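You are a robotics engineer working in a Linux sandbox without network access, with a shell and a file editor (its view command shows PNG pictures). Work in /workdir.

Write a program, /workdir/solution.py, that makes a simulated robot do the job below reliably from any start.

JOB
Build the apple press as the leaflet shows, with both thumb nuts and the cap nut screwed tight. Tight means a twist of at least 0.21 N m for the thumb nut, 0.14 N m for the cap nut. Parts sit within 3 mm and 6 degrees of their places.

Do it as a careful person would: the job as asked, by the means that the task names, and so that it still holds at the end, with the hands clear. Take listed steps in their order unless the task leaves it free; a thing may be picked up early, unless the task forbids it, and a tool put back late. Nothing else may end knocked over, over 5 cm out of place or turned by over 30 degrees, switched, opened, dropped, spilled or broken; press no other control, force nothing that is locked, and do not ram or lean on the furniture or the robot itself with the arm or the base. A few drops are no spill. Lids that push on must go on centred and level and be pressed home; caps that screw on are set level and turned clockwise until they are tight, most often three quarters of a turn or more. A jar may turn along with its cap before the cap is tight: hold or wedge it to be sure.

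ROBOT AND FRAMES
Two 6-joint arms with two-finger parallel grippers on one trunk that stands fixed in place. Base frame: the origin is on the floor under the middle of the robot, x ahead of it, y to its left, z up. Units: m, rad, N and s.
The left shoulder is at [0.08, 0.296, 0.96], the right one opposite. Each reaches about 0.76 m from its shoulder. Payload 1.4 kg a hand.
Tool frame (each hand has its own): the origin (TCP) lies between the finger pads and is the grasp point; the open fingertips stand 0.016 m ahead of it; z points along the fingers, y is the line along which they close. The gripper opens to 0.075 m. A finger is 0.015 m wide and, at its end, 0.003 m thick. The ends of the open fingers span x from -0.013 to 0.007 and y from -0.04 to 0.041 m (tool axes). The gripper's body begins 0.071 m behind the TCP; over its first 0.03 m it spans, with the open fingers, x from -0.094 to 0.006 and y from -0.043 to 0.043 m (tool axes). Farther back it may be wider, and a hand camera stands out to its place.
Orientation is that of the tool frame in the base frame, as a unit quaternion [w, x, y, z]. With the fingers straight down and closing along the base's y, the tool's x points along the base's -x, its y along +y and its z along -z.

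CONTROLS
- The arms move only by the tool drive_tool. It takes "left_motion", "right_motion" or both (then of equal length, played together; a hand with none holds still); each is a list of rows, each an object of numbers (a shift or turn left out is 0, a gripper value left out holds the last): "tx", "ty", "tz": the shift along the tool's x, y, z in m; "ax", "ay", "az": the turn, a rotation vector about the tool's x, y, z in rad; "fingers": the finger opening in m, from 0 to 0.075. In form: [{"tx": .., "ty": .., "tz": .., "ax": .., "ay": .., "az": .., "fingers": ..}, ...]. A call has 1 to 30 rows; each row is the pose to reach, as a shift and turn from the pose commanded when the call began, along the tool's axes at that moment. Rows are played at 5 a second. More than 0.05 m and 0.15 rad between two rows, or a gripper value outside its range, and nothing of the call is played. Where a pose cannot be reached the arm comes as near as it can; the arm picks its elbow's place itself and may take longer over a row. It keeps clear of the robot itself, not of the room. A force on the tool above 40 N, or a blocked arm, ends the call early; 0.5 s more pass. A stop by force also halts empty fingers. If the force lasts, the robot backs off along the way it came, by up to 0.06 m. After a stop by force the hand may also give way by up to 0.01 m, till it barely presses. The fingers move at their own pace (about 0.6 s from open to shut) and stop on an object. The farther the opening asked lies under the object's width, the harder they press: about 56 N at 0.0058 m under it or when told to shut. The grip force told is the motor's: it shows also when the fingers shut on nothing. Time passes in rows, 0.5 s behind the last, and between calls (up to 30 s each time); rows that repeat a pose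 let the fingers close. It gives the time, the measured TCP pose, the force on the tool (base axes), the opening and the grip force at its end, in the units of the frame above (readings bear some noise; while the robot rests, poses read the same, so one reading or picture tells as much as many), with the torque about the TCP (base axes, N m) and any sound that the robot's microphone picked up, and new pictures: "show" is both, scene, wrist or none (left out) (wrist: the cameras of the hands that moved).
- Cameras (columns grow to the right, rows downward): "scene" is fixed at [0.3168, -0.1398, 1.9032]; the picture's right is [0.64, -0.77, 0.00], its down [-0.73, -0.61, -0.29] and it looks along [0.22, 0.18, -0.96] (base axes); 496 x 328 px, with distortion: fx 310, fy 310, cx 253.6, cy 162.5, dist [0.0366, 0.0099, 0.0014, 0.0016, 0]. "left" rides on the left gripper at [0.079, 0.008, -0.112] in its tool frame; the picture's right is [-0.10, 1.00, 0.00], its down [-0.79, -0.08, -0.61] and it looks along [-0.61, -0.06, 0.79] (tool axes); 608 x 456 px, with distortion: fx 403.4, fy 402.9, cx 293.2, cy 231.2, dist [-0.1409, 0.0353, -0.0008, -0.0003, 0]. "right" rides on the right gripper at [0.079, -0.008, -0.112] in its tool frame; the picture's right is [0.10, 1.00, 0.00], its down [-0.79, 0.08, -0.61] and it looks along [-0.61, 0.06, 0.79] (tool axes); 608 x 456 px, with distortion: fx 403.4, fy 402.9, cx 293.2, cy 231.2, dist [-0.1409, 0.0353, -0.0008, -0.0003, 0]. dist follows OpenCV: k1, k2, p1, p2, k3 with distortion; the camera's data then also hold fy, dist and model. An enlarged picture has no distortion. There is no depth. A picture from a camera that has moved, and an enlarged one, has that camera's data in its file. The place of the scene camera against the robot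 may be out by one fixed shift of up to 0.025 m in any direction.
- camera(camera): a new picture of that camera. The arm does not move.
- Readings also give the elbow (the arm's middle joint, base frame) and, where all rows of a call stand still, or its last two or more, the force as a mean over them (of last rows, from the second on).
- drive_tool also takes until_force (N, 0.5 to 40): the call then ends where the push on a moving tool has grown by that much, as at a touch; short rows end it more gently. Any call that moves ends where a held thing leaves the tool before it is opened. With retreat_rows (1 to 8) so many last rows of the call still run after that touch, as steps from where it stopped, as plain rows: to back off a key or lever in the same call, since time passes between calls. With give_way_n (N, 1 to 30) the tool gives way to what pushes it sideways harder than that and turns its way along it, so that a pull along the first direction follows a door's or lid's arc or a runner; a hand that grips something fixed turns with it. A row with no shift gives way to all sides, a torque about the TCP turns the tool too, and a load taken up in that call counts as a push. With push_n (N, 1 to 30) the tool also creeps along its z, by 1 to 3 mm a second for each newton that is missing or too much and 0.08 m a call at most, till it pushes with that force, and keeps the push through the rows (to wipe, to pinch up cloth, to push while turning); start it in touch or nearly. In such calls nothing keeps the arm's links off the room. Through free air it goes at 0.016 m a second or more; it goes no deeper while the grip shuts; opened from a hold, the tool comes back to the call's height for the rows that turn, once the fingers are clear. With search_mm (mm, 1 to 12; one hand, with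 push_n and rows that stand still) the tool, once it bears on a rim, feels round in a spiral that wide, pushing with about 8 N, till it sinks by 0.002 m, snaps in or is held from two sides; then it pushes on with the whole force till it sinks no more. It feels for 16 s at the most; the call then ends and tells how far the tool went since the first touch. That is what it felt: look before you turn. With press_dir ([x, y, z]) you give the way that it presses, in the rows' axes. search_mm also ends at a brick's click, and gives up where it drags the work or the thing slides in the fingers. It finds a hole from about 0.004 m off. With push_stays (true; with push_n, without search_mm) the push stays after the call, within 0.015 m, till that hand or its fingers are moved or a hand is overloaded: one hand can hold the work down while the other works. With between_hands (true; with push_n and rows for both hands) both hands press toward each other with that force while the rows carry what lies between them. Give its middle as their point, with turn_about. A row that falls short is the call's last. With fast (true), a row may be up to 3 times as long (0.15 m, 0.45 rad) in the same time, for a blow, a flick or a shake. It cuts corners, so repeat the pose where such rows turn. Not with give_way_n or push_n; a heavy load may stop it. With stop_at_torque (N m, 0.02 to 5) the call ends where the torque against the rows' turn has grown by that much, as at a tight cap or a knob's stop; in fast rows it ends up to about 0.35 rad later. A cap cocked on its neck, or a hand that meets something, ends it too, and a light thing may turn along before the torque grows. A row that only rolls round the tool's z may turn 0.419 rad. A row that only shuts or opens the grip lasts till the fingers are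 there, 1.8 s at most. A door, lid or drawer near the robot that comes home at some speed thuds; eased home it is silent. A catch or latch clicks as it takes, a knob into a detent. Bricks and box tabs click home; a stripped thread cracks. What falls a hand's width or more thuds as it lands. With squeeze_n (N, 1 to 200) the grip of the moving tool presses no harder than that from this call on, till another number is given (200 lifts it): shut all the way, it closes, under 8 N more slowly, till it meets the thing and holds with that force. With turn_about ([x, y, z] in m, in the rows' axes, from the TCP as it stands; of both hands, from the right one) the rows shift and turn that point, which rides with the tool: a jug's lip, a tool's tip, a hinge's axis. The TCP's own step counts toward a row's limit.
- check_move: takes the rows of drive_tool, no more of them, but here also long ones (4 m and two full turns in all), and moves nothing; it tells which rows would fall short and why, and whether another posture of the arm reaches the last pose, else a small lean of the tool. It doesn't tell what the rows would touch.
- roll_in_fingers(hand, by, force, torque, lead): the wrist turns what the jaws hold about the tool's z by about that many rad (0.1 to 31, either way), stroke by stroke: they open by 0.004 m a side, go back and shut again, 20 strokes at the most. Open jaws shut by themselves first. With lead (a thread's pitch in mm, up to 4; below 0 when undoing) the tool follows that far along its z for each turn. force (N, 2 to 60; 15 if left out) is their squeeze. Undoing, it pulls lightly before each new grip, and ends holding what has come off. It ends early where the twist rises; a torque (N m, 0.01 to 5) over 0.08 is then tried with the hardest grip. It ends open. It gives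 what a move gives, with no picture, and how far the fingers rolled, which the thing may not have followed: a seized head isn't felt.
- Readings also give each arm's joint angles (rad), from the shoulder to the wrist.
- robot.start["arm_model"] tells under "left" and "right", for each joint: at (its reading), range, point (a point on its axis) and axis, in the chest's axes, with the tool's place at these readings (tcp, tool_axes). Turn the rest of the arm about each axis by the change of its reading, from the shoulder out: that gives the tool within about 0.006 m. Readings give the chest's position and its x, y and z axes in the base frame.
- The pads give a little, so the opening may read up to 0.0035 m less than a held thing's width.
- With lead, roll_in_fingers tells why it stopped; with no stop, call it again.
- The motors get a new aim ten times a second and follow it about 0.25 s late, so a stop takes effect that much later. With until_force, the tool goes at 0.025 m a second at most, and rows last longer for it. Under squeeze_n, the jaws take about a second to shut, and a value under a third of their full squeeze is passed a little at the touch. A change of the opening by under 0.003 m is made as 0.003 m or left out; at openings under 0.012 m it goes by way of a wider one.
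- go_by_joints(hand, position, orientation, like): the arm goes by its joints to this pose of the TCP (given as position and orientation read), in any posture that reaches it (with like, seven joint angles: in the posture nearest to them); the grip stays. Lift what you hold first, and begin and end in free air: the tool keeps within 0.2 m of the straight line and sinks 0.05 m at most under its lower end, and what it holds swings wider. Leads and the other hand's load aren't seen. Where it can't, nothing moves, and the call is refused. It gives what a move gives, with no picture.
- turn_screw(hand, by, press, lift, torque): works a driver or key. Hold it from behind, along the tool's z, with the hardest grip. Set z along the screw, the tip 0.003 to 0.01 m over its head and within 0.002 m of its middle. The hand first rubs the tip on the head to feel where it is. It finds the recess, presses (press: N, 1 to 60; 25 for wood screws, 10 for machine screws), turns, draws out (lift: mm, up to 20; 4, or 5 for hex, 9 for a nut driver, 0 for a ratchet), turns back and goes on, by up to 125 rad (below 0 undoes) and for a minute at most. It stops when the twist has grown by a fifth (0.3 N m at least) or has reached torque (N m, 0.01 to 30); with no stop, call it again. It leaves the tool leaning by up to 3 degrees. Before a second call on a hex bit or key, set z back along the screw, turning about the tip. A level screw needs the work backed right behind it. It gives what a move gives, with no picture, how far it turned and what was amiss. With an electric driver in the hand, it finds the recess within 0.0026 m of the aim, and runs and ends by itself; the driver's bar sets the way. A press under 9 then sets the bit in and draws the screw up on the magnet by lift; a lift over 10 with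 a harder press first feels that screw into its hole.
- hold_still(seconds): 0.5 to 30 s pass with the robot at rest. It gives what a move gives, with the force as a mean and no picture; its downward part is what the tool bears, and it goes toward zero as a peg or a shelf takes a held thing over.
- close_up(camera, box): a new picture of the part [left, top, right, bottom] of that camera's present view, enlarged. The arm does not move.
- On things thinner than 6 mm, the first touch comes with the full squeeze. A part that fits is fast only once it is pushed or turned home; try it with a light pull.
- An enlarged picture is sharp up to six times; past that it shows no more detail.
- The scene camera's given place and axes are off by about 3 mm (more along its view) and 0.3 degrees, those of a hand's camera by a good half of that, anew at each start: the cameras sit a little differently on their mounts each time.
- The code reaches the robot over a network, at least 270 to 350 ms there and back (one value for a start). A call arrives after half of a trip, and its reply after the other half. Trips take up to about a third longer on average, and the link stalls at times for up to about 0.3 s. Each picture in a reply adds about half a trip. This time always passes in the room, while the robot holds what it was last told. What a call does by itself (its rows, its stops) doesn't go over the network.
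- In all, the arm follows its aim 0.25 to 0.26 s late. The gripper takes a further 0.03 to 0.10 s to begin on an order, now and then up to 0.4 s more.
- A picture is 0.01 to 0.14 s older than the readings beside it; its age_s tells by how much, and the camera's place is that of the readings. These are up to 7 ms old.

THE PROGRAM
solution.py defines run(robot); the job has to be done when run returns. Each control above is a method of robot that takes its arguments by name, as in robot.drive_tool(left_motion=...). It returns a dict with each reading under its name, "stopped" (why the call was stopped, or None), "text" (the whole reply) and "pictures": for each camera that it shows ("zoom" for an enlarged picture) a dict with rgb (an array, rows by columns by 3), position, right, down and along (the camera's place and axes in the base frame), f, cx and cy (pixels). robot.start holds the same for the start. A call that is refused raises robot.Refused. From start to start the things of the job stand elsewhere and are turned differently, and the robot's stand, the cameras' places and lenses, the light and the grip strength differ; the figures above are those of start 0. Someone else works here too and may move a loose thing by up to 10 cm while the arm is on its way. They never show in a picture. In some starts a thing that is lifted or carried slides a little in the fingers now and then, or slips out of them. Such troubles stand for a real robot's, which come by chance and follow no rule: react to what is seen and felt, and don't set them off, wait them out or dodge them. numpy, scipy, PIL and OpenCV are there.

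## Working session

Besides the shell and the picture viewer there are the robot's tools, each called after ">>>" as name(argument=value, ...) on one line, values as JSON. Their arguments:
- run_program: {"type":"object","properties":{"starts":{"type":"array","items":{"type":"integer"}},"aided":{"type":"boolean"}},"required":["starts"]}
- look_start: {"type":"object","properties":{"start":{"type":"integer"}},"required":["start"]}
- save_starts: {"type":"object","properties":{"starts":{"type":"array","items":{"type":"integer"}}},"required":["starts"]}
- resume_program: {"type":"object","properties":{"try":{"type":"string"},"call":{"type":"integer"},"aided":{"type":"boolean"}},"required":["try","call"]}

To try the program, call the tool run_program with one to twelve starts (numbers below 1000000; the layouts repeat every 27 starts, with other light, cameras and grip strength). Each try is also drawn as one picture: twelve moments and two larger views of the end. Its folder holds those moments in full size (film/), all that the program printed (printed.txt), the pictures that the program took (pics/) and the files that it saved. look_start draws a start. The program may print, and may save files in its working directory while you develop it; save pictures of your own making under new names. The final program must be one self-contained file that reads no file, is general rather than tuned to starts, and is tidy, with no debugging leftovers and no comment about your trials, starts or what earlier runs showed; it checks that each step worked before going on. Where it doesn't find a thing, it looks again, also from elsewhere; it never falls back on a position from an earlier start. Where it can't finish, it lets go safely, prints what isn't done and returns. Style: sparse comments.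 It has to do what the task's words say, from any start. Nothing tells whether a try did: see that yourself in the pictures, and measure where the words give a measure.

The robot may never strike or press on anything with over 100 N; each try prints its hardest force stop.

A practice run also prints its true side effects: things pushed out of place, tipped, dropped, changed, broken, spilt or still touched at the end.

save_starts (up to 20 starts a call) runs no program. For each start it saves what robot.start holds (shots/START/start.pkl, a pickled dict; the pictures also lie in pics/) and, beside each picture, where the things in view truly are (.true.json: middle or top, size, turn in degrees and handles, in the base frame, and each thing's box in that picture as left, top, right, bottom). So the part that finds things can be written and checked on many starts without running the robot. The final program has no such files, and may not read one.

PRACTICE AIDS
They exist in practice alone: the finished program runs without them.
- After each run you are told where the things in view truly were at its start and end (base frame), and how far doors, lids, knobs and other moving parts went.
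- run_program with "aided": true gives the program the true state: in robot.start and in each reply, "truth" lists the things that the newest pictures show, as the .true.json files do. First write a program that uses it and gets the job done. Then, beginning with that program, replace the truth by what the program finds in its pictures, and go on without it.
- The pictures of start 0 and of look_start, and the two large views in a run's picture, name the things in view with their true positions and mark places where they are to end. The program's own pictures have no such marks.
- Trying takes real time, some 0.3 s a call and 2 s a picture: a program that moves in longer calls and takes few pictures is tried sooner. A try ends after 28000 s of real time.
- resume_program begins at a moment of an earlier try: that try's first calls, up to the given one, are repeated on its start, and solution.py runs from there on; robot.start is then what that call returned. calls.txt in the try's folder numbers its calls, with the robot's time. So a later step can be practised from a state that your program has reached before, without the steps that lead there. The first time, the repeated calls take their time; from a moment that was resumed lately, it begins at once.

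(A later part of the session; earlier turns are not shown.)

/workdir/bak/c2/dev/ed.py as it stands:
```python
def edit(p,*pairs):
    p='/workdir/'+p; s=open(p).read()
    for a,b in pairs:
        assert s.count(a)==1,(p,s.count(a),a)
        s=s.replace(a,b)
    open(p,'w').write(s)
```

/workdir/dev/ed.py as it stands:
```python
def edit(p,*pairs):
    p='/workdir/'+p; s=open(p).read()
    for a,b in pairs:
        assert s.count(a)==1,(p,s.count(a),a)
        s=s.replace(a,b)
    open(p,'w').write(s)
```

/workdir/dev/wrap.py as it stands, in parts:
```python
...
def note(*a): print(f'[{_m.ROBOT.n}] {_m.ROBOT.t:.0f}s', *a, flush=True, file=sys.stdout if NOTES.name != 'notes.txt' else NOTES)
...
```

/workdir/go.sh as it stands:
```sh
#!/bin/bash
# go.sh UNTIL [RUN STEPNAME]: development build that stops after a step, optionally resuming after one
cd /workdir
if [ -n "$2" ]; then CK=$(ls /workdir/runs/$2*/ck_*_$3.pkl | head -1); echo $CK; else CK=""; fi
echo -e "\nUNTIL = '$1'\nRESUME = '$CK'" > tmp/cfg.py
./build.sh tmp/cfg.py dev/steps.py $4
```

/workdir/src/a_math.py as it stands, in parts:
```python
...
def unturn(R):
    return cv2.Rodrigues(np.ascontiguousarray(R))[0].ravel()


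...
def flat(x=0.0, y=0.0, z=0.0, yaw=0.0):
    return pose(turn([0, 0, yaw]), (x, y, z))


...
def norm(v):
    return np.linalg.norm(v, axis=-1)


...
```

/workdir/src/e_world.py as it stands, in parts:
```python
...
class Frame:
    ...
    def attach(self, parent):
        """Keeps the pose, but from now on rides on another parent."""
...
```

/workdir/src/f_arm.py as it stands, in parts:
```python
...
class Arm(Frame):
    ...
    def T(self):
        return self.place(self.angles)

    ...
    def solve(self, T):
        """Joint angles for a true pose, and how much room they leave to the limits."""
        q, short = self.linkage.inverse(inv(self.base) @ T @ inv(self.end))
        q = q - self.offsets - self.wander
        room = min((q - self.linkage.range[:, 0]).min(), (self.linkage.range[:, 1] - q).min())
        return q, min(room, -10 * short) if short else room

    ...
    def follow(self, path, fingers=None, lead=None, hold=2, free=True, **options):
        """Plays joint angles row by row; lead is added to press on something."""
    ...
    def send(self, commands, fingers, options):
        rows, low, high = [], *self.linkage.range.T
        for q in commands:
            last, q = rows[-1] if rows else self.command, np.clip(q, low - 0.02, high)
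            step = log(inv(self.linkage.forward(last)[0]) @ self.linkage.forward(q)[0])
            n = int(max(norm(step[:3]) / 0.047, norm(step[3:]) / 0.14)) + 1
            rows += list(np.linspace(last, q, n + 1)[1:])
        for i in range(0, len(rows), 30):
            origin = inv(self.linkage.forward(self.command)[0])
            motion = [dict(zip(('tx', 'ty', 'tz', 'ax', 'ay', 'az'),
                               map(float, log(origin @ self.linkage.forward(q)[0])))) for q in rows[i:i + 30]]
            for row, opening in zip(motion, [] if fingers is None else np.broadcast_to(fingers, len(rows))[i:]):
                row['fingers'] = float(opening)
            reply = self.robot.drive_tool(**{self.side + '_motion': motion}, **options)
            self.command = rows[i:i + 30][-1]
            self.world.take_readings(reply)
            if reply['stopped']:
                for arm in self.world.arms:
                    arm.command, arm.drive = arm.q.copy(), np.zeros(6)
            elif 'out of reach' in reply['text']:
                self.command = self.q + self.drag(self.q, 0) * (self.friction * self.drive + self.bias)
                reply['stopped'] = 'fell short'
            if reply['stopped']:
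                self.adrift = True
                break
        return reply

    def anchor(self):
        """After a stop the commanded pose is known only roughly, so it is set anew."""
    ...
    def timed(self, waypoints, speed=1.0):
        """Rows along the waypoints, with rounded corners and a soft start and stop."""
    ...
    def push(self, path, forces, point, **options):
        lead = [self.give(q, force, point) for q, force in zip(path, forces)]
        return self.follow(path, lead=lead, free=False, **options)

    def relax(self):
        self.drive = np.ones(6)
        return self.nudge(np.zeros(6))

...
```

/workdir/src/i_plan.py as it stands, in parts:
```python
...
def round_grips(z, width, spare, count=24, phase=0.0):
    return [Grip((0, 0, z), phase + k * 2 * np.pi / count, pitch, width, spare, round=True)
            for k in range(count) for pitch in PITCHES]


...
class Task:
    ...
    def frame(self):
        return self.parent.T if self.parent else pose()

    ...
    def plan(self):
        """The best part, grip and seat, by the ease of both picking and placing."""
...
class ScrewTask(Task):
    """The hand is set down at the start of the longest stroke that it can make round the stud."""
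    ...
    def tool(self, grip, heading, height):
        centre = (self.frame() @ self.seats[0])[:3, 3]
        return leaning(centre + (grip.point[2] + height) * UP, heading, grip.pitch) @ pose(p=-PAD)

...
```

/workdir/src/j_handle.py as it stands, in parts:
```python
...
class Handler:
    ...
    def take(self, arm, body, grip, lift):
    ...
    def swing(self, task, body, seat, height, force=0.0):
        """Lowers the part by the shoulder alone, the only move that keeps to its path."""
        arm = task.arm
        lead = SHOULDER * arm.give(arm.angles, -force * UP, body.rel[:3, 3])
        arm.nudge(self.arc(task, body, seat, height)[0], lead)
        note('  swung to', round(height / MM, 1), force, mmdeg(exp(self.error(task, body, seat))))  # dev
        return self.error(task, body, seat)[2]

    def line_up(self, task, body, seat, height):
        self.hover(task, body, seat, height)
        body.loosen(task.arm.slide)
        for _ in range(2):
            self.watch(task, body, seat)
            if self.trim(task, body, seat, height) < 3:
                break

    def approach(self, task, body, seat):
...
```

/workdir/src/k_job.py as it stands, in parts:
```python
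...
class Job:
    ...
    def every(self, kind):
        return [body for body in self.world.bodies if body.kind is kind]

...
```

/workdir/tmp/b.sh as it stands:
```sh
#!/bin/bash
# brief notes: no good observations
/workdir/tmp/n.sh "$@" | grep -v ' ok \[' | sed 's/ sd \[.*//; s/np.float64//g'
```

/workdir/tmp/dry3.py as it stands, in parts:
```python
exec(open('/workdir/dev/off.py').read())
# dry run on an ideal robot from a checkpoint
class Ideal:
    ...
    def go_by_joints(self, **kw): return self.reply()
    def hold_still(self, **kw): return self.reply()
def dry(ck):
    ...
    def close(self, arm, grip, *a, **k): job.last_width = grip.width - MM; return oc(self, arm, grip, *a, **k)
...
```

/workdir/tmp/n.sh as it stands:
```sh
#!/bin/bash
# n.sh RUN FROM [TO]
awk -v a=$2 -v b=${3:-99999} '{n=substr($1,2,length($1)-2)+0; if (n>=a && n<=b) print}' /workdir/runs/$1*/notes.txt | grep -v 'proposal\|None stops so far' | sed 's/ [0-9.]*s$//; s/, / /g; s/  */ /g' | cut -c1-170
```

```bash
cd /workdir && cat > tmp/e.py <<'E'
import sys; sys.path.insert(0,'/workdir/dev')
from ed import edit
edit('src/f_arm.py',
("            n = int(max(norm(step[:3]) / 0.047, norm(step[3:]) / 0.14)) + 1\n", "            n = int(max(norm(step[:3]) / 0.047, norm(step[3:]) / 0.14) / (3 if options.get('fast') else 1)) + 1\n"))
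E
python tmp/e.py; cat > tmp/x4.py <<'E'

def true_nut(self):
    self.robot.camera(camera='left')
    t = [t for t in LOG[-1][2].get('truth', []) if ('nut' in t['name'] and t['centre'][2] > 0.9) or 'stand' in t['name']]
    note('   truth', [(x['centre'], x['yaw'], x['foot_top_z'][0]) for x in t])
    return t[-1]['foot_top_z'][0] if t else 0.95

def nut1(self):
    h, arm = self.handler, self.right
    task = ScrewTask(arm, self.every(NUT), round_grips(12, 29.5, 9), self.stand, [flat(-arm.sign * 0.0985, 0, 0.202)], 10,
                     marks=[self.stand, self.one(BEAM)], leeway=(0.8, 2, 30))
    body, grip, seat = task.plan()
    first, last = task.stroke(grip)
    note('plan', grip.pitch / DEG, first / DEG, last / DEG)
    h.take(arm, body, grip, task.lift)
    h.approach(task, body, seat)
    h.line_up(task, body, seat, task.entry)
    h.swing(task, body, seat, task.entry - 0.006, 1)
    centre = (task.frame() @ seat)[:3, 3]
    def stroke(angle, speed, hold=2, **o):
        T0 = arm.T
        path = arm.timed([arm.solve(flat(*centre, a) @ flat(*-centre) @ T0)[0] for a in np.linspace(0, angle, 14)], speed)
        r = arm.push(path, np.tile(-2 * UP, (len(path), 1)), PAD, hold=hold, **o)
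        note('stroke', speed, o, r['stopped'], 'turned', round(unturn(arm.T[:3, :3] @ T0[:3, :3].T)[2] / DEG, 1), 'of', round(angle / DEG), 'lag', ((path[-1] - arm.angles) * 1000).round(), r['right_wrist_torque'], r['right_contact_force'], 'rows', len(path), 'real', round(LOG[-1][3], 1))
        return r
    def back(speed, z, squeeze):
        arm.relax(); arm.grip(grip.opening, 1)
        arm.anchor()
        way = [arm.solve(task.tool(grip, a, z + 0.005))[0] for a in np.linspace(last, first, 10)]
        arm.follow(arm.timed([arm.angles] + way + [arm.solve(task.tool(grip, first, z))[0]], speed), fast=speed > 1.1, hold=1)
        note('back', speed, ((arm.T - task.tool(grip, first, z))[:3, 3] / MM).round(1), 'real', round(LOG[-1][3], 1))
        h.close(arm, grip, squeeze); note('  real', round(LOG[-1][3], 1))
    stroke(last - first, 1.1)
    true_nut(self)
    h.swing(task, body, seat, task.entry + 0.009)
    true_nut(self)
    arm.held = None; body.attach(task.parent)
    z = 0.009
    for k in range(22):
        speed, squeeze = (2, 2.8, 3.3)[k % 3], (200, 20)[k // 3 % 2]
        back(speed, z, squeeze)
        stroke(last - first, speed, 0, fast=True, **({'stop_at_torque': 0.8} if k % 2 else {}))
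        z = true_nut(self) - 0.942
        if z < 0.0012: break
    self.state = task, body, grip, seat
    hot = 0
    for k in range(4):
        back(2, z, 200 if hot else 20)
        done = 0
        while done < first - last - 0.05:
            step = min((20 if not hot else 8) * DEG, first - last - done); done += step
            at = first - done
            goal = arm.solve(task.tool(grip, at, z))[0]
            r = arm.push(np.linspace(arm.angles, goal, 4)[1:], np.tile(-1 * UP, (3, 1)), PAD, hold=1)
            note('step', round(done / DEG), 'lag', ((goal - arm.angles) * 1000).round(), r['right_wrist_torque'], r['right_contact_force'], r['right_grasp_force'])
            true_nut(self)
            if r['right_wrist_torque'][2] > 0.35: hot += 1
            if hot == 4: h.close(arm, grip, 200)
            if 'crack' in r['text'] or r['stopped'] or hot > 16: return

_steps = Job.steps
Job.steps = lambda self: _steps(self) + [('nut1', lambda: nut1(self))]
E
./go.sh nut1 027_start3 beam tmp/x4.py; sed -i "s/    def hold_still(self, \*\*kw): return self.reply()/&\n    def camera(self, **kw): return {'text': ''}/" tmp/dry3.py; python tmp/dry3.py 027_start3 beam 1 2>&1 | grep -v drive_tool | cut -c1-200 | tail -8
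```

```text
/workdir/runs/027_start3/ck_0432_beam.pkl
[204] 0s    truth []
[205] 0s step 80 lag [-0. -5. -5. -8. -2.  0.] [0, 0, 0] [0, 0, 0] 0
[206] 0s    truth []
[207] 0s step 100 lag [ 0. -5. -5. -6. -4.  0.] [0, 0, 0] [0, 0, 0] 0
[208] 0s    truth []
[209] 0s step 120 lag [-0. -5. -4. -4. -5.  0.] [0, 0, 0] [0, 0, 0] 0
[210] 0s    truth []
cpu 5.758439474999999
```

>>> resume_program(try="027_start3", call=432, aided=true)

```text
start 3: the program ran to its end; ended at 1103 s after 190 calls; force stops 0; side effects: ap nut1 is still touched; picture: runs/032_start3/film.png
truly, at the start (base frame, m): press stand middle [0.612, 0.012, 0.846], turned -94.0 degrees; socket ring middle [0.707, -0.209, 0.75], turned -93.0 degrees; oak stave middle [0.428, 0.347, 0.805], turned -91.0 degrees; oak stave middle [0.498, 0.346, 0.805], turned -91.0 degrees; oak stave middle [0.427, 0.297, 0.805], turned -91.0 degrees; oak stave middle [0.497, 0.296, 0.805], turned -91.0 degrees; oak stave middle [0.496, 0.246, 0.805], turned -91.0 degrees; oak stave middle [0.426, 0.247, 0.805], turned -91.0 degrees; oak stave middle [0.425, 0.197, 0.805], turned -91.0 degrees; oak stave middle [0.495, 0.196, 0.805], turned -91.0 degrees; basket hoop middle [0.715, -0.399, 0.753], turned -78.0 degrees; pressing plate middle [0.42, -0.14, 0.774], turned -97.0 degrees; press beam middle [0.612, 0.325, 0.808], turned -92.0 degrees; hand wheel middle [0.438, -0.34, 0.747], turned -70.0 degrees; thumb nut middle [0.568, -0.198, 0.748], turned -73.0 degrees; thumb nut middle [0.553, -0.286, 0.748], turned -76.0 degrees
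truly, at the end (base frame, m): press stand middle [0.501, 0.012, 0.846], turned -90.0 degrees; socket ring middle [0.512, 0.012, 0.79], turned -90.0 degrees; oak stave middle [0.513, 0.069, 0.835], turned -90.0 degrees; oak stave middle [0.569, 0.013, 0.835], turned -180.0 degrees; oak stave middle [0.472, 0.053, 0.835], turned -45.0 degrees; oak stave middle [0.552, 0.053, 0.835], turned -135.0 degrees; oak stave middle [0.513, -0.044, 0.835], turned -89.0 degrees; oak stave middle [0.455, 0.012, 0.835], turned -180.0 degrees; oak stave middle [0.472, -0.028, 0.835], turned -135.0 degrees; oak stave middle [0.553, -0.027, 0.835], turned -45.0 degrees; basket hoop middle [0.512, 0.011, 0.887], turned -45.0 degrees; pressing plate middle [0.51, 0.011, 0.835], turned -95.0 degrees; press beam middle [0.513, 0.012, 0.943], turned -90.0 degrees; hand wheel middle [0.438, -0.34, 0.747], turned -70.0 degrees; thumb nut middle [0.568, -0.198, 0.748], turned -73.0 degrees; thumb nut middle [0.514, -0.086, 0.951], turned 101.0 degrees
[432] 0s STEP nut1
```

```bash
cd /workdir; tmp/b.sh 032_start3 444 | cut -c1-200
```

```text
[445] 827s error [-0.5 -0.1 25.4 0.2 0.8 -0.1]
[449] 832s error [-0.1 -0.1 23.3 -1.4 -0.7 -0.1]
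[449] 832s trim [-0.1 -0.2 0.0 0.1 -0.0 -0.1] at 13.3
[450] 836s swung to 4.0 1 [-0.2 -0.2 8.9 0.3 0.1 -0.1]
[451] 841s stroke 1.1 {} None turned -119.6 of -120 lag [ -2. -13. 17. -21. -8. -6.] [0.06 0.2 0.1] [-4.8 -5.0 -0.6] rows 19 real 21.5
[452] 841s truth [([0.501 0.012 0.846] -90.0 0.74) ([0.514 -0.086 0.96] -109.0 0.951)]
[453] 843s swung to 19.0 0.0 [-1.0 2.2 9.4 0.7 0.7 -119.7]
[454] 843s truth [([0.501 0.012 0.846] -90.0 0.74) ([0.514 -0.086 0.96] -109.0 0.951)]
[457] 850s back 2 [-0.1 -0.3 -1. ] real 6.3
[458] 851s closed 29.0 of 29.5 56.5
[458] 851s real 2.8
[459] 854s stroke 2 {'fast': True} None turned -119.3 of -120 lag [ -0. 0. 0. -9. -9. -12.] [0.11 0.05 0.08] [-9.9 -8.0 -0.2] rows 12 real 13.8
[460] 854s truth [([0.501 0.012 0.846] -90.0 0.74) ([0.514 -0.086 0.959] 132.0 0.95)]
[463] 860s back 2.8 [ 0.1 -0.4 -1.5] real 3.7
[464] 862s closed 29.0 of 29.5 57.8
[464] 862s real 3.6
[465] 865s stroke 2.8 {'fast': True 'stop_at_torque': 0.8} None turned -119.1 of -120 lag [ -1. 3. -7. -4. -10. -16.] [0.01 0.14 0.13] [-9.4 -9.1 0.7] rows 9 real 11.9
[466] 865s truth [([0.501 0.012 0.846] -90.0 0.74) ([0.514 -0.086 0.959] 14.0 0.95)]
[469] 870s back 3.3 [ 0.4 1. -0.3] real 4.9
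[470] 872s closed 28.7 of 29.5 57.3
[470] 872s real 3.1
[471] 874s stroke 3.3 {'fast': True} None turned -118.0 of -120 lag [ -2. 4. -11. 3. -18. -39.] [0.08 0.08 0.1] [-9.3 -7.9 0.2] rows 8 real 9.3
[472] 874s truth [([0.501 0.012 0.846] -90.0 0.74) ([0.514 -0.086 0.958] -101.0 0.95)]
[475] 880s back 2 [ 0.5 0.4 -0.9] real 6.1
[476] 883s closed 29.3 of 29.5 16.6
[476] 883s real 5.2
[477] 886s stroke 2 {'fast': True 'stop_at_torque': 0.8} None turned -118.3 of -120 lag [ -2. 1. -6. 1. -13. -33.] [0.09 0.05 0.16] [-9.8 -7.2 0.0] rows 12 real 14.5
[478] 886s truth [([0.501 0.012 0.846] -90.0 0.74) ([0.514 -0.086 0.958] 146.0 0.949)]
[481] 892s back 2.8 [ 0.4 0.8 -0.5] real 5.6
[482] 894s closed 28.7 of 29.5 17.2
[482] 894s real 5.4
[483] 897s stroke 2.8 {'fast': True} None turned -118.0 of -120 lag [ 0. 7. -16. 5. -11. -37.] [0.07 0.05 0.08] [-8.8 -7.5 -0.1] rows 9 real 12.0
[484] 897s truth [([0.501 0.012 0.846] -90.0 0.74) ([0.514 -0.086 0.957] 28.0 0.949)]
[487] 902s back 3.3 [ 0.5 -0.3 -0.1] real 5.9
[488] 905s closed 29.0 of 29.5 15.9
[488] 905s real 4.9
[489] 907s stroke 3.3 {'fast': True 'stop_at_torque': 0.8} None turned -117.5 of -120 lag [ -0. 1. -8. 0. -17. -48.] [0.12 0.04 0.11] [-7.8 -7.7 0.1] rows 8 real 11.9
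[490] 907s truth [([0.501 0.012 0.846] -90.0 0.74) ([0.514 -0.086 0.957] -92.0 0.948)]
[493] 914s back 2 [-1.3 -0.5 0. ] real 5.6
[494] 915s closed 28.4 of 29.5 57.7
[494] 915s real 2.8
[495] 918s stroke 2 {'fast': True} None turned -118.7 of -120 lag [ -2. -1. 1. -9. -17. -25.] [0.13 0.13 0.14] [-9.3 -8.8 0.5] rows 12 real 15.9
[496] 918s truth [([0.501 0.012 0.846] -90.0 0.74) ([0.514 -0.086 0.956] 149.0 0.948)]
[499] 924s back 2.8 [0.2 0.4 0.5] real 6.7
[500] 925s closed 28.4 of 29.5 57.2
[500] 925s real 4.3
[501] 928s stroke 2.8 {'fast': True 'stop_at_torque': 0.8} None turned -117.9 of -120 lag [ -2. 1. -3. -3. -18. -41.] [-0.01 0.18 0.08] [-8.2 -7.4 -0.2] rows 9 real 9.0
[502] 928s truth [([0.501 0.012 0.846] -90.0 0.74) ([0.514 -0.086 0.956] 29.0 0.947)]
[505] 933s back 3.3 [ 0.5 0.1 -0.2] real 5.9
[506] 935s closed 28.7 of 29.5 57.3
[506] 935s real 3.3
[507] 938s stroke 3.3 {'fast': True} None turned -118.7 of -120 lag [ -1. 4. -5. -5. -11. -23.] [-0.09 0.18 0.14] [-9.4 -7.8 -0.1] rows 8 real 10.9
[508] 938s truth [([0.501 0.012 0.846] -90.0 0.74) ([0.514 -0.086 0.955] -90.0 0.947)]
[511] 944s back 2 [-0.8 0.2 -0. ] real 4.2
[512] 946s closed 29.0 of 29.5 16.1
[512] 946s real 5.0
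[513] 949s stroke 2 {'fast': True 'stop_at_torque': 0.8} None turned -118.2 of -120 lag [ 0. 0. -3. -5. -13. -34.] [0.02 0.03 0.13] [-9.9 -8.9 0.3] rows 12 real 13.3
[514] 949s truth [([0.501 0.012 0.846] -90.0 0.74) ([0.514 -0.086 0.955] 149.0 0.946)]
[517] 955s back 2.8 [ 0.2 -2.1 -0.3] real 5.9
[518] 957s closed 29.0 of 29.5 16.2
[518] 957s real 5.5
[519] 960s stroke 2.8 {'fast': True} None turned -118.4 of -120 lag [ 1. 5. -18. 5. -11. -28.] [0.02 0.06 0.16] [-9.6 -8.6 1.0] rows 9 real 8.7
[520] 960s truth [([0.501 0.012 0.846] -90.0 0.74) ([0.514 -0.086 0.954] 28.0 0.946)]
[523] 966s back 3.3 [ 0.4 -0.8 -0.7] real 5.8
[524] 968s closed 29.0 of 29.5 16.6
[524] 968s real 4.7
[525] 971s stroke 3.3 {'fast': True 'stop_at_torque': 0.8} None turned -117.5 of -120 lag [ -0. 3. -10. 2. -15. -47.] [0.01 0.06 0.07] [-8.9 -7.6 0.8] rows 8 real 9.8
[526] 971s truth [([0.501 0.012 0.846] -90.0 0.74) ([0.514 -0.086 0.954] -92.0 0.945)]
[529] 978s back 2 [0.9 0.5 0.5] real 7.2
[530] 979s closed 28.4 of 29.5 56.8
[530] 979s real 4.9
[531] 982s stroke 2 {'fast': True} None turned -118.3 of -120 lag [ -0. 10. -21. 9. -12. -32.] [-0.03 0.23 0.09] [-8.7 -7.8 -0.3] rows 12 real 20.6
[532] 982s truth [([0.501 0.012 0.846] -90.0 0.74) ([0.514 -0.086 0.953] 149.0 0.945)]
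[535] 988s back 2.8 [-0.5 -0.3 0.8] real 9.0
[536] 990s closed 28.4 of 29.5 57.5
[536] 990s real 5.3
[537] 992s stroke 2.8 {'fast': True 'stop_at_torque': 0.8} None turned -118.0 of -120 lag [ -0. 11. -22. 10. -13. -38.] [0.09 0.15 0.1] [-9.3 -8.3 -0.7] rows 9 real 12.8
[538] 992s truth [([0.501 0.012 0.846] -90.0 0.74) ([0.514 -0.086 0.953] 29.0 0.944)]
[541] 998s back 3.3 [-0.2 0.4 -0.2] real 5.5
[542] 999s closed 28.4 of 29.5 57.1
[542] 999s real 3.3
[543] 1002s stroke 3.3 {'fast': True} None turned -117.6 of -120 lag [ -1. 4. -9. 1. -16. -44.] [-0.01 0.12 0.07] [-8.3 -6.9 -0.7] rows 8 real 12.3
[544] 1002s truth [([0.501 0.012 0.846] -90.0 0.74) ([0.514 -0.086 0.952] -90.0 0.944)]
[547] 1008s back 2 [ 0.1 -0.1 0.4] real 7.0
[548] 1010s closed 29.0 of 29.5 16.2
[548] 1010s real 6.2
[549] 1013s stroke 2 {'fast': True 'stop_at_torque': 0.8} None turned -118.2 of -120 lag [ 1. 5. -19. 7. -8. -33.] [-0.04 0.08 0.11] [-9.6 -7.3 0.0] rows 12 real 15.5
[550] 1013s truth [([0.501 0.012 0.846] -90.0 0.74) ([0.514 -0.086 0.952] 149.0 0.943)]
[553] 1020s back 2 [-2.1 0.9 0.3] real 8.7
[554] 1022s closed 28.7 of 29.5 16.7
[554] 1022s real 5.8
[555] 1024s step 20 lag [ -1. 4. -4. -0. -1. -14.] [-0.1 -0.03 0.13] [10.8 3.1 3.8] 16.6
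[556] 1024s truth [([0.501 0.012 0.846] -90.0 0.74) ([0.514 -0.086 0.951] 128.0 0.943)]
[557] 1026s step 40 lag [ -1. -2. 3. -2. -10. -28.] [-0.03 0.09 0.28] [10.5 2.9 3.4] 19.5
[558] 1026s truth [([0.501 0.012 0.846] -90.0 0.74) ([0.514 -0.086 0.951] 120.0 0.943)]
[559] 1028s step 60 lag [ -3. -3. 4. 8. -15. -34.] [0.04 0.06 0.38] [10.2 3.3 2.8] 16.2
[560] 1028s truth [([0.501 0.012 0.846] -90.0 0.74) ([0.514 -0.086 0.951] 119.0 0.943)]
[561] 1030s step 68 lag [ -1. 2. -4. 6. -6. -24.] [0.06 -0.11 0.3] [-5.1 -3.3 -4.5] 20.4
[562] 1030s truth [([0.501 0.012 0.846] -90.0 0.74) ([0.514 -0.086 0.951] 119.0 0.943)]
[563] 1033s step 76 lag [ -2. -0. 3. -6. -7. -19.] [-0.01 0.0 0.29] [-7.2 -5.6 0.4] 20.1
[564] 1033s truth [([0.501 0.012 0.846] -90.0 0.74) ([0.514 -0.086 0.951] 118.0 0.943)]
[565] 1035s step 84 lag [-2. -7. 13. -9. -2. -5.] [0.03 -0.05 0.14] [-7.2 -6.4 0.5] 18.2
[566] 1035s truth [([0.501 0.012 0.846] -90.0 0.74) ([0.514 -0.086 0.951] 118.0 0.943)]
[567] 1037s step 92 lag [ -4. -4. 8. -2. -7. -25.] [0.06 0.01 0.35] [-7.3 -7.1 0.6] 17.2
[568] 1037s truth [([0.501 0.012 0.846] -90.0 0.74) ([0.514 -0.086 0.951] 118.0 0.943)]
[569] 1039s step 100 lag [ -3. 0. 0. -1. -9. -26.] [0.07 0.03 0.32] [-8.7 -6.2 -0.6] 19.9
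[570] 1039s truth [([0.501 0.012 0.846] -90.0 0.74) ([0.514 -0.086 0.951] 118.0 0.943)]
[571] 1041s step 108 lag [ -3. -12. 20. -18. -2. -14.] [0.08 -0.03 0.22] [-9.1 -8.5 0.3] 20.1
[572] 1041s truth [([0.501 0.012 0.846] -90.0 0.74) ([0.514 -0.086 0.951] 118.0 0.943)]
[573] 1044s step 116 lag [-2. -6. 8. -7. 5. -7.] [0.12 -0.04 0.11] [-9.6 -8.1 0.5] 17.1
[574] 1044s truth [([0.501 0.012 0.846] -90.0 0.74) ([0.514 -0.086 0.951] 118.0 0.943)]
[575] 1046s step 120 lag [ -3. -2. 0. 0. 4. -22.] [0.19 -0.06 0.35] [-9.8 -10.0 -0.7] 16.6
[576] 1046s truth [([0.501 0.012 0.846] -90.0 0.74) ([0.514 -0.086 0.951] 118.0 0.943)]
[580] 1054s back 2 [1.4 0.4 1.1] real 1.9
[581] 1055s closed 28.4 of 29.5 57.2
[581] 1055s real 6.2
[582] 1057s step 8 lag [ -5. 4. -6. -1. -16. -42.] [0.13 0.27 0.6] [11.9 2.3 3.0] 57.0
[583] 1057s truth [([0.501 0.012 0.846] -90.0 0.74) ([0.514 -0.086 0.951] 112.0 0.943)]
[584] 1059s step 16 lag [ -1. 1. -0. -8. -9. -60.] [0.01 0.21 0.76] [11.6 2.6 4.9] 57.1
[585] 1059s truth [([0.501 0.012 0.846] -90.0 0.74) ([0.514 -0.086 0.951] 106.0 0.943)]
[586] 1061s step 24 lag [ -0. 5. -9. 6. -12. -51.] [-0.08 0.13 0.6] [11.4 2.6 2.8] 57.1
[587] 1061s truth [([0.501 0.012 0.846] -90.0 0.74) ([0.514 -0.086 0.951] 105.0 0.943)]
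[588] 1063s closed 29.0 of 29.5 56.9
[589] 1064s step 32 lag [ 1. 0. -1. 3. -7. -33.] [0.02 0.13 0.37] [11.1 2.2 3.5] 57.5
[590] 1064s truth [([0.501 0.012 0.846] -90.0 0.74) ([0.514 -0.086 0.951] 105.0 0.943)]
[591] 1067s step 40 lag [ -1. 7. -16. 26. -14. -27.] [0.0 0.16 0.41] [10.7 2.6 3.2] 57.0
[592] 1067s truth [([0.501 0.012 0.846] -90.0 0.74) ([0.514 -0.086 0.951] 105.0 0.943)]
[593] 1069s step 48 lag [ -2. -1. -1. 12. -25. -62.] [0.13 0.21 0.84] [10.2 1.6 1.6] 56.7
[594] 1069s truth [([0.501 0.012 0.846] -90.0 0.74) ([0.514 -0.086 0.951] 104.0 0.943)]
[595] 1071s step 56 lag [ -2. -0. -3. 14. -19. -54.] [0.03 0.22 0.64] [10.7 3.5 3.2] 56.8
[596] 1071s truth [([0.501 0.012 0.846] -90.0 0.74) ([0.514 -0.086 0.951] 104.0 0.943)]
[597] 1073s step 64 lag [ -2. 3. -6. 10. -10. -29.] [0.07 -0.08 0.41] [-2.1 -3.4 -0.6] 57.3
[598] 1073s truth [([0.501 0.012 0.846] -90.0 0.74) ([0.514 -0.086 0.951] 104.0 0.943)]
[599] 1075s step 72 lag [ -3. -2. 1. 7. -13. -31.] [0.13 -0.01 0.48] [-6.6 -6.3 0.1] 57.2
[600] 1075s truth [([0.501 0.012 0.846] -90.0 0.74) ([0.514 -0.086 0.951] 103.0 0.943)]
[601] 1077s step 80 lag [ -6. -0. -3. 15. -27. -66.] [0.28 0.05 0.88] [-6.3 -7.7 0.6] 56.9
[602] 1077s truth [([0.501 0.012 0.846] -90.0 0.74) ([0.514 -0.086 0.951] 103.0 0.943)]
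[603] 1079s step 88 lag [ -5. -2. 3. 3. -21. -52.] [0.15 0.05 0.59] [-7.8 -7.7 -0.5] 56.9
[604] 1079s truth [([0.501 0.012 0.846] -90.0 0.74) ([0.514 -0.086 0.951] 103.0 0.943)]
[605] 1082s step 96 lag [ -3. -1. 3. -2. -8. -24.] [0.14 -0.06 0.31] [-5.2 -7.0 0.6] 57.8
[606] 1082s truth [([0.501 0.012 0.846] -90.0 0.74) ([0.514 -0.086 0.951] 102.0 0.943)]
[607] 1084s step 104 lag [ -5. -7. 12. -5. -9. -31.] [0.2 -0.04 0.54] [-8.1 -9.1 1.1] 56.7
[608] 1084s truth [([0.501 0.012 0.846] -90.0 0.74) ([0.514 -0.086 0.951] 102.0 0.943)]
[609] 1086s step 112 lag [ -5. 4. -8. 16. -11. -64.] [0.18 0.0 0.77] [-8.2 -9.7 0.2] 57.1
[610] 1086s truth [([0.501 0.012 0.846] -90.0 0.74) ([0.514 -0.086 0.951] 102.0 0.943)]
[611] 1088s step 120 lag [ -2. 7. -12. 11. -7. -44.] [0.19 0.03 0.53] [-9.6 -10.0 -0.4] 56.7
[612] 1088s truth [([0.501 0.012 0.846] -90.0 0.74) ([0.514 -0.086 0.951] 102.0 0.943)]
[615] 1095s back 2 [0.1 0.4 2. ] real 9.2
[616] 1096s closed 29.0 of 29.5 56.7
[616] 1096s real 5.8
[617] 1098s step 8 lag [ 2. 3. 1. 1. -3. -14.] [-0.03 0.14 0.24] [12.2 2.3 4.2] 54.9
[618] 1098s truth [([0.501 0.012 0.846] -90.0 0.74) ([0.514 -0.086 0.951] 102.0 0.943)]
[619] 1100s step 16 lag [ 2. 8. -10. 13. -10. -35.] [-0.03 0.14 0.5] [11.4 2.3 4.4] 53.2
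[620] 1100s truth [([0.501 0.012 0.846] -90.0 0.74) ([0.514 -0.086 0.951] 102.0 0.943)]
[621] 1102s step 24 lag [ 1. -2. 4. 2. -21. -60.] [-0.01 0.26 0.73] [12.5 2.3 3.3] 54.8
[622] 1102s truth [([0.501 0.012 0.846] -90.0 0.74) ([0.514 -0.086 0.951] 101.0 0.943)]
```

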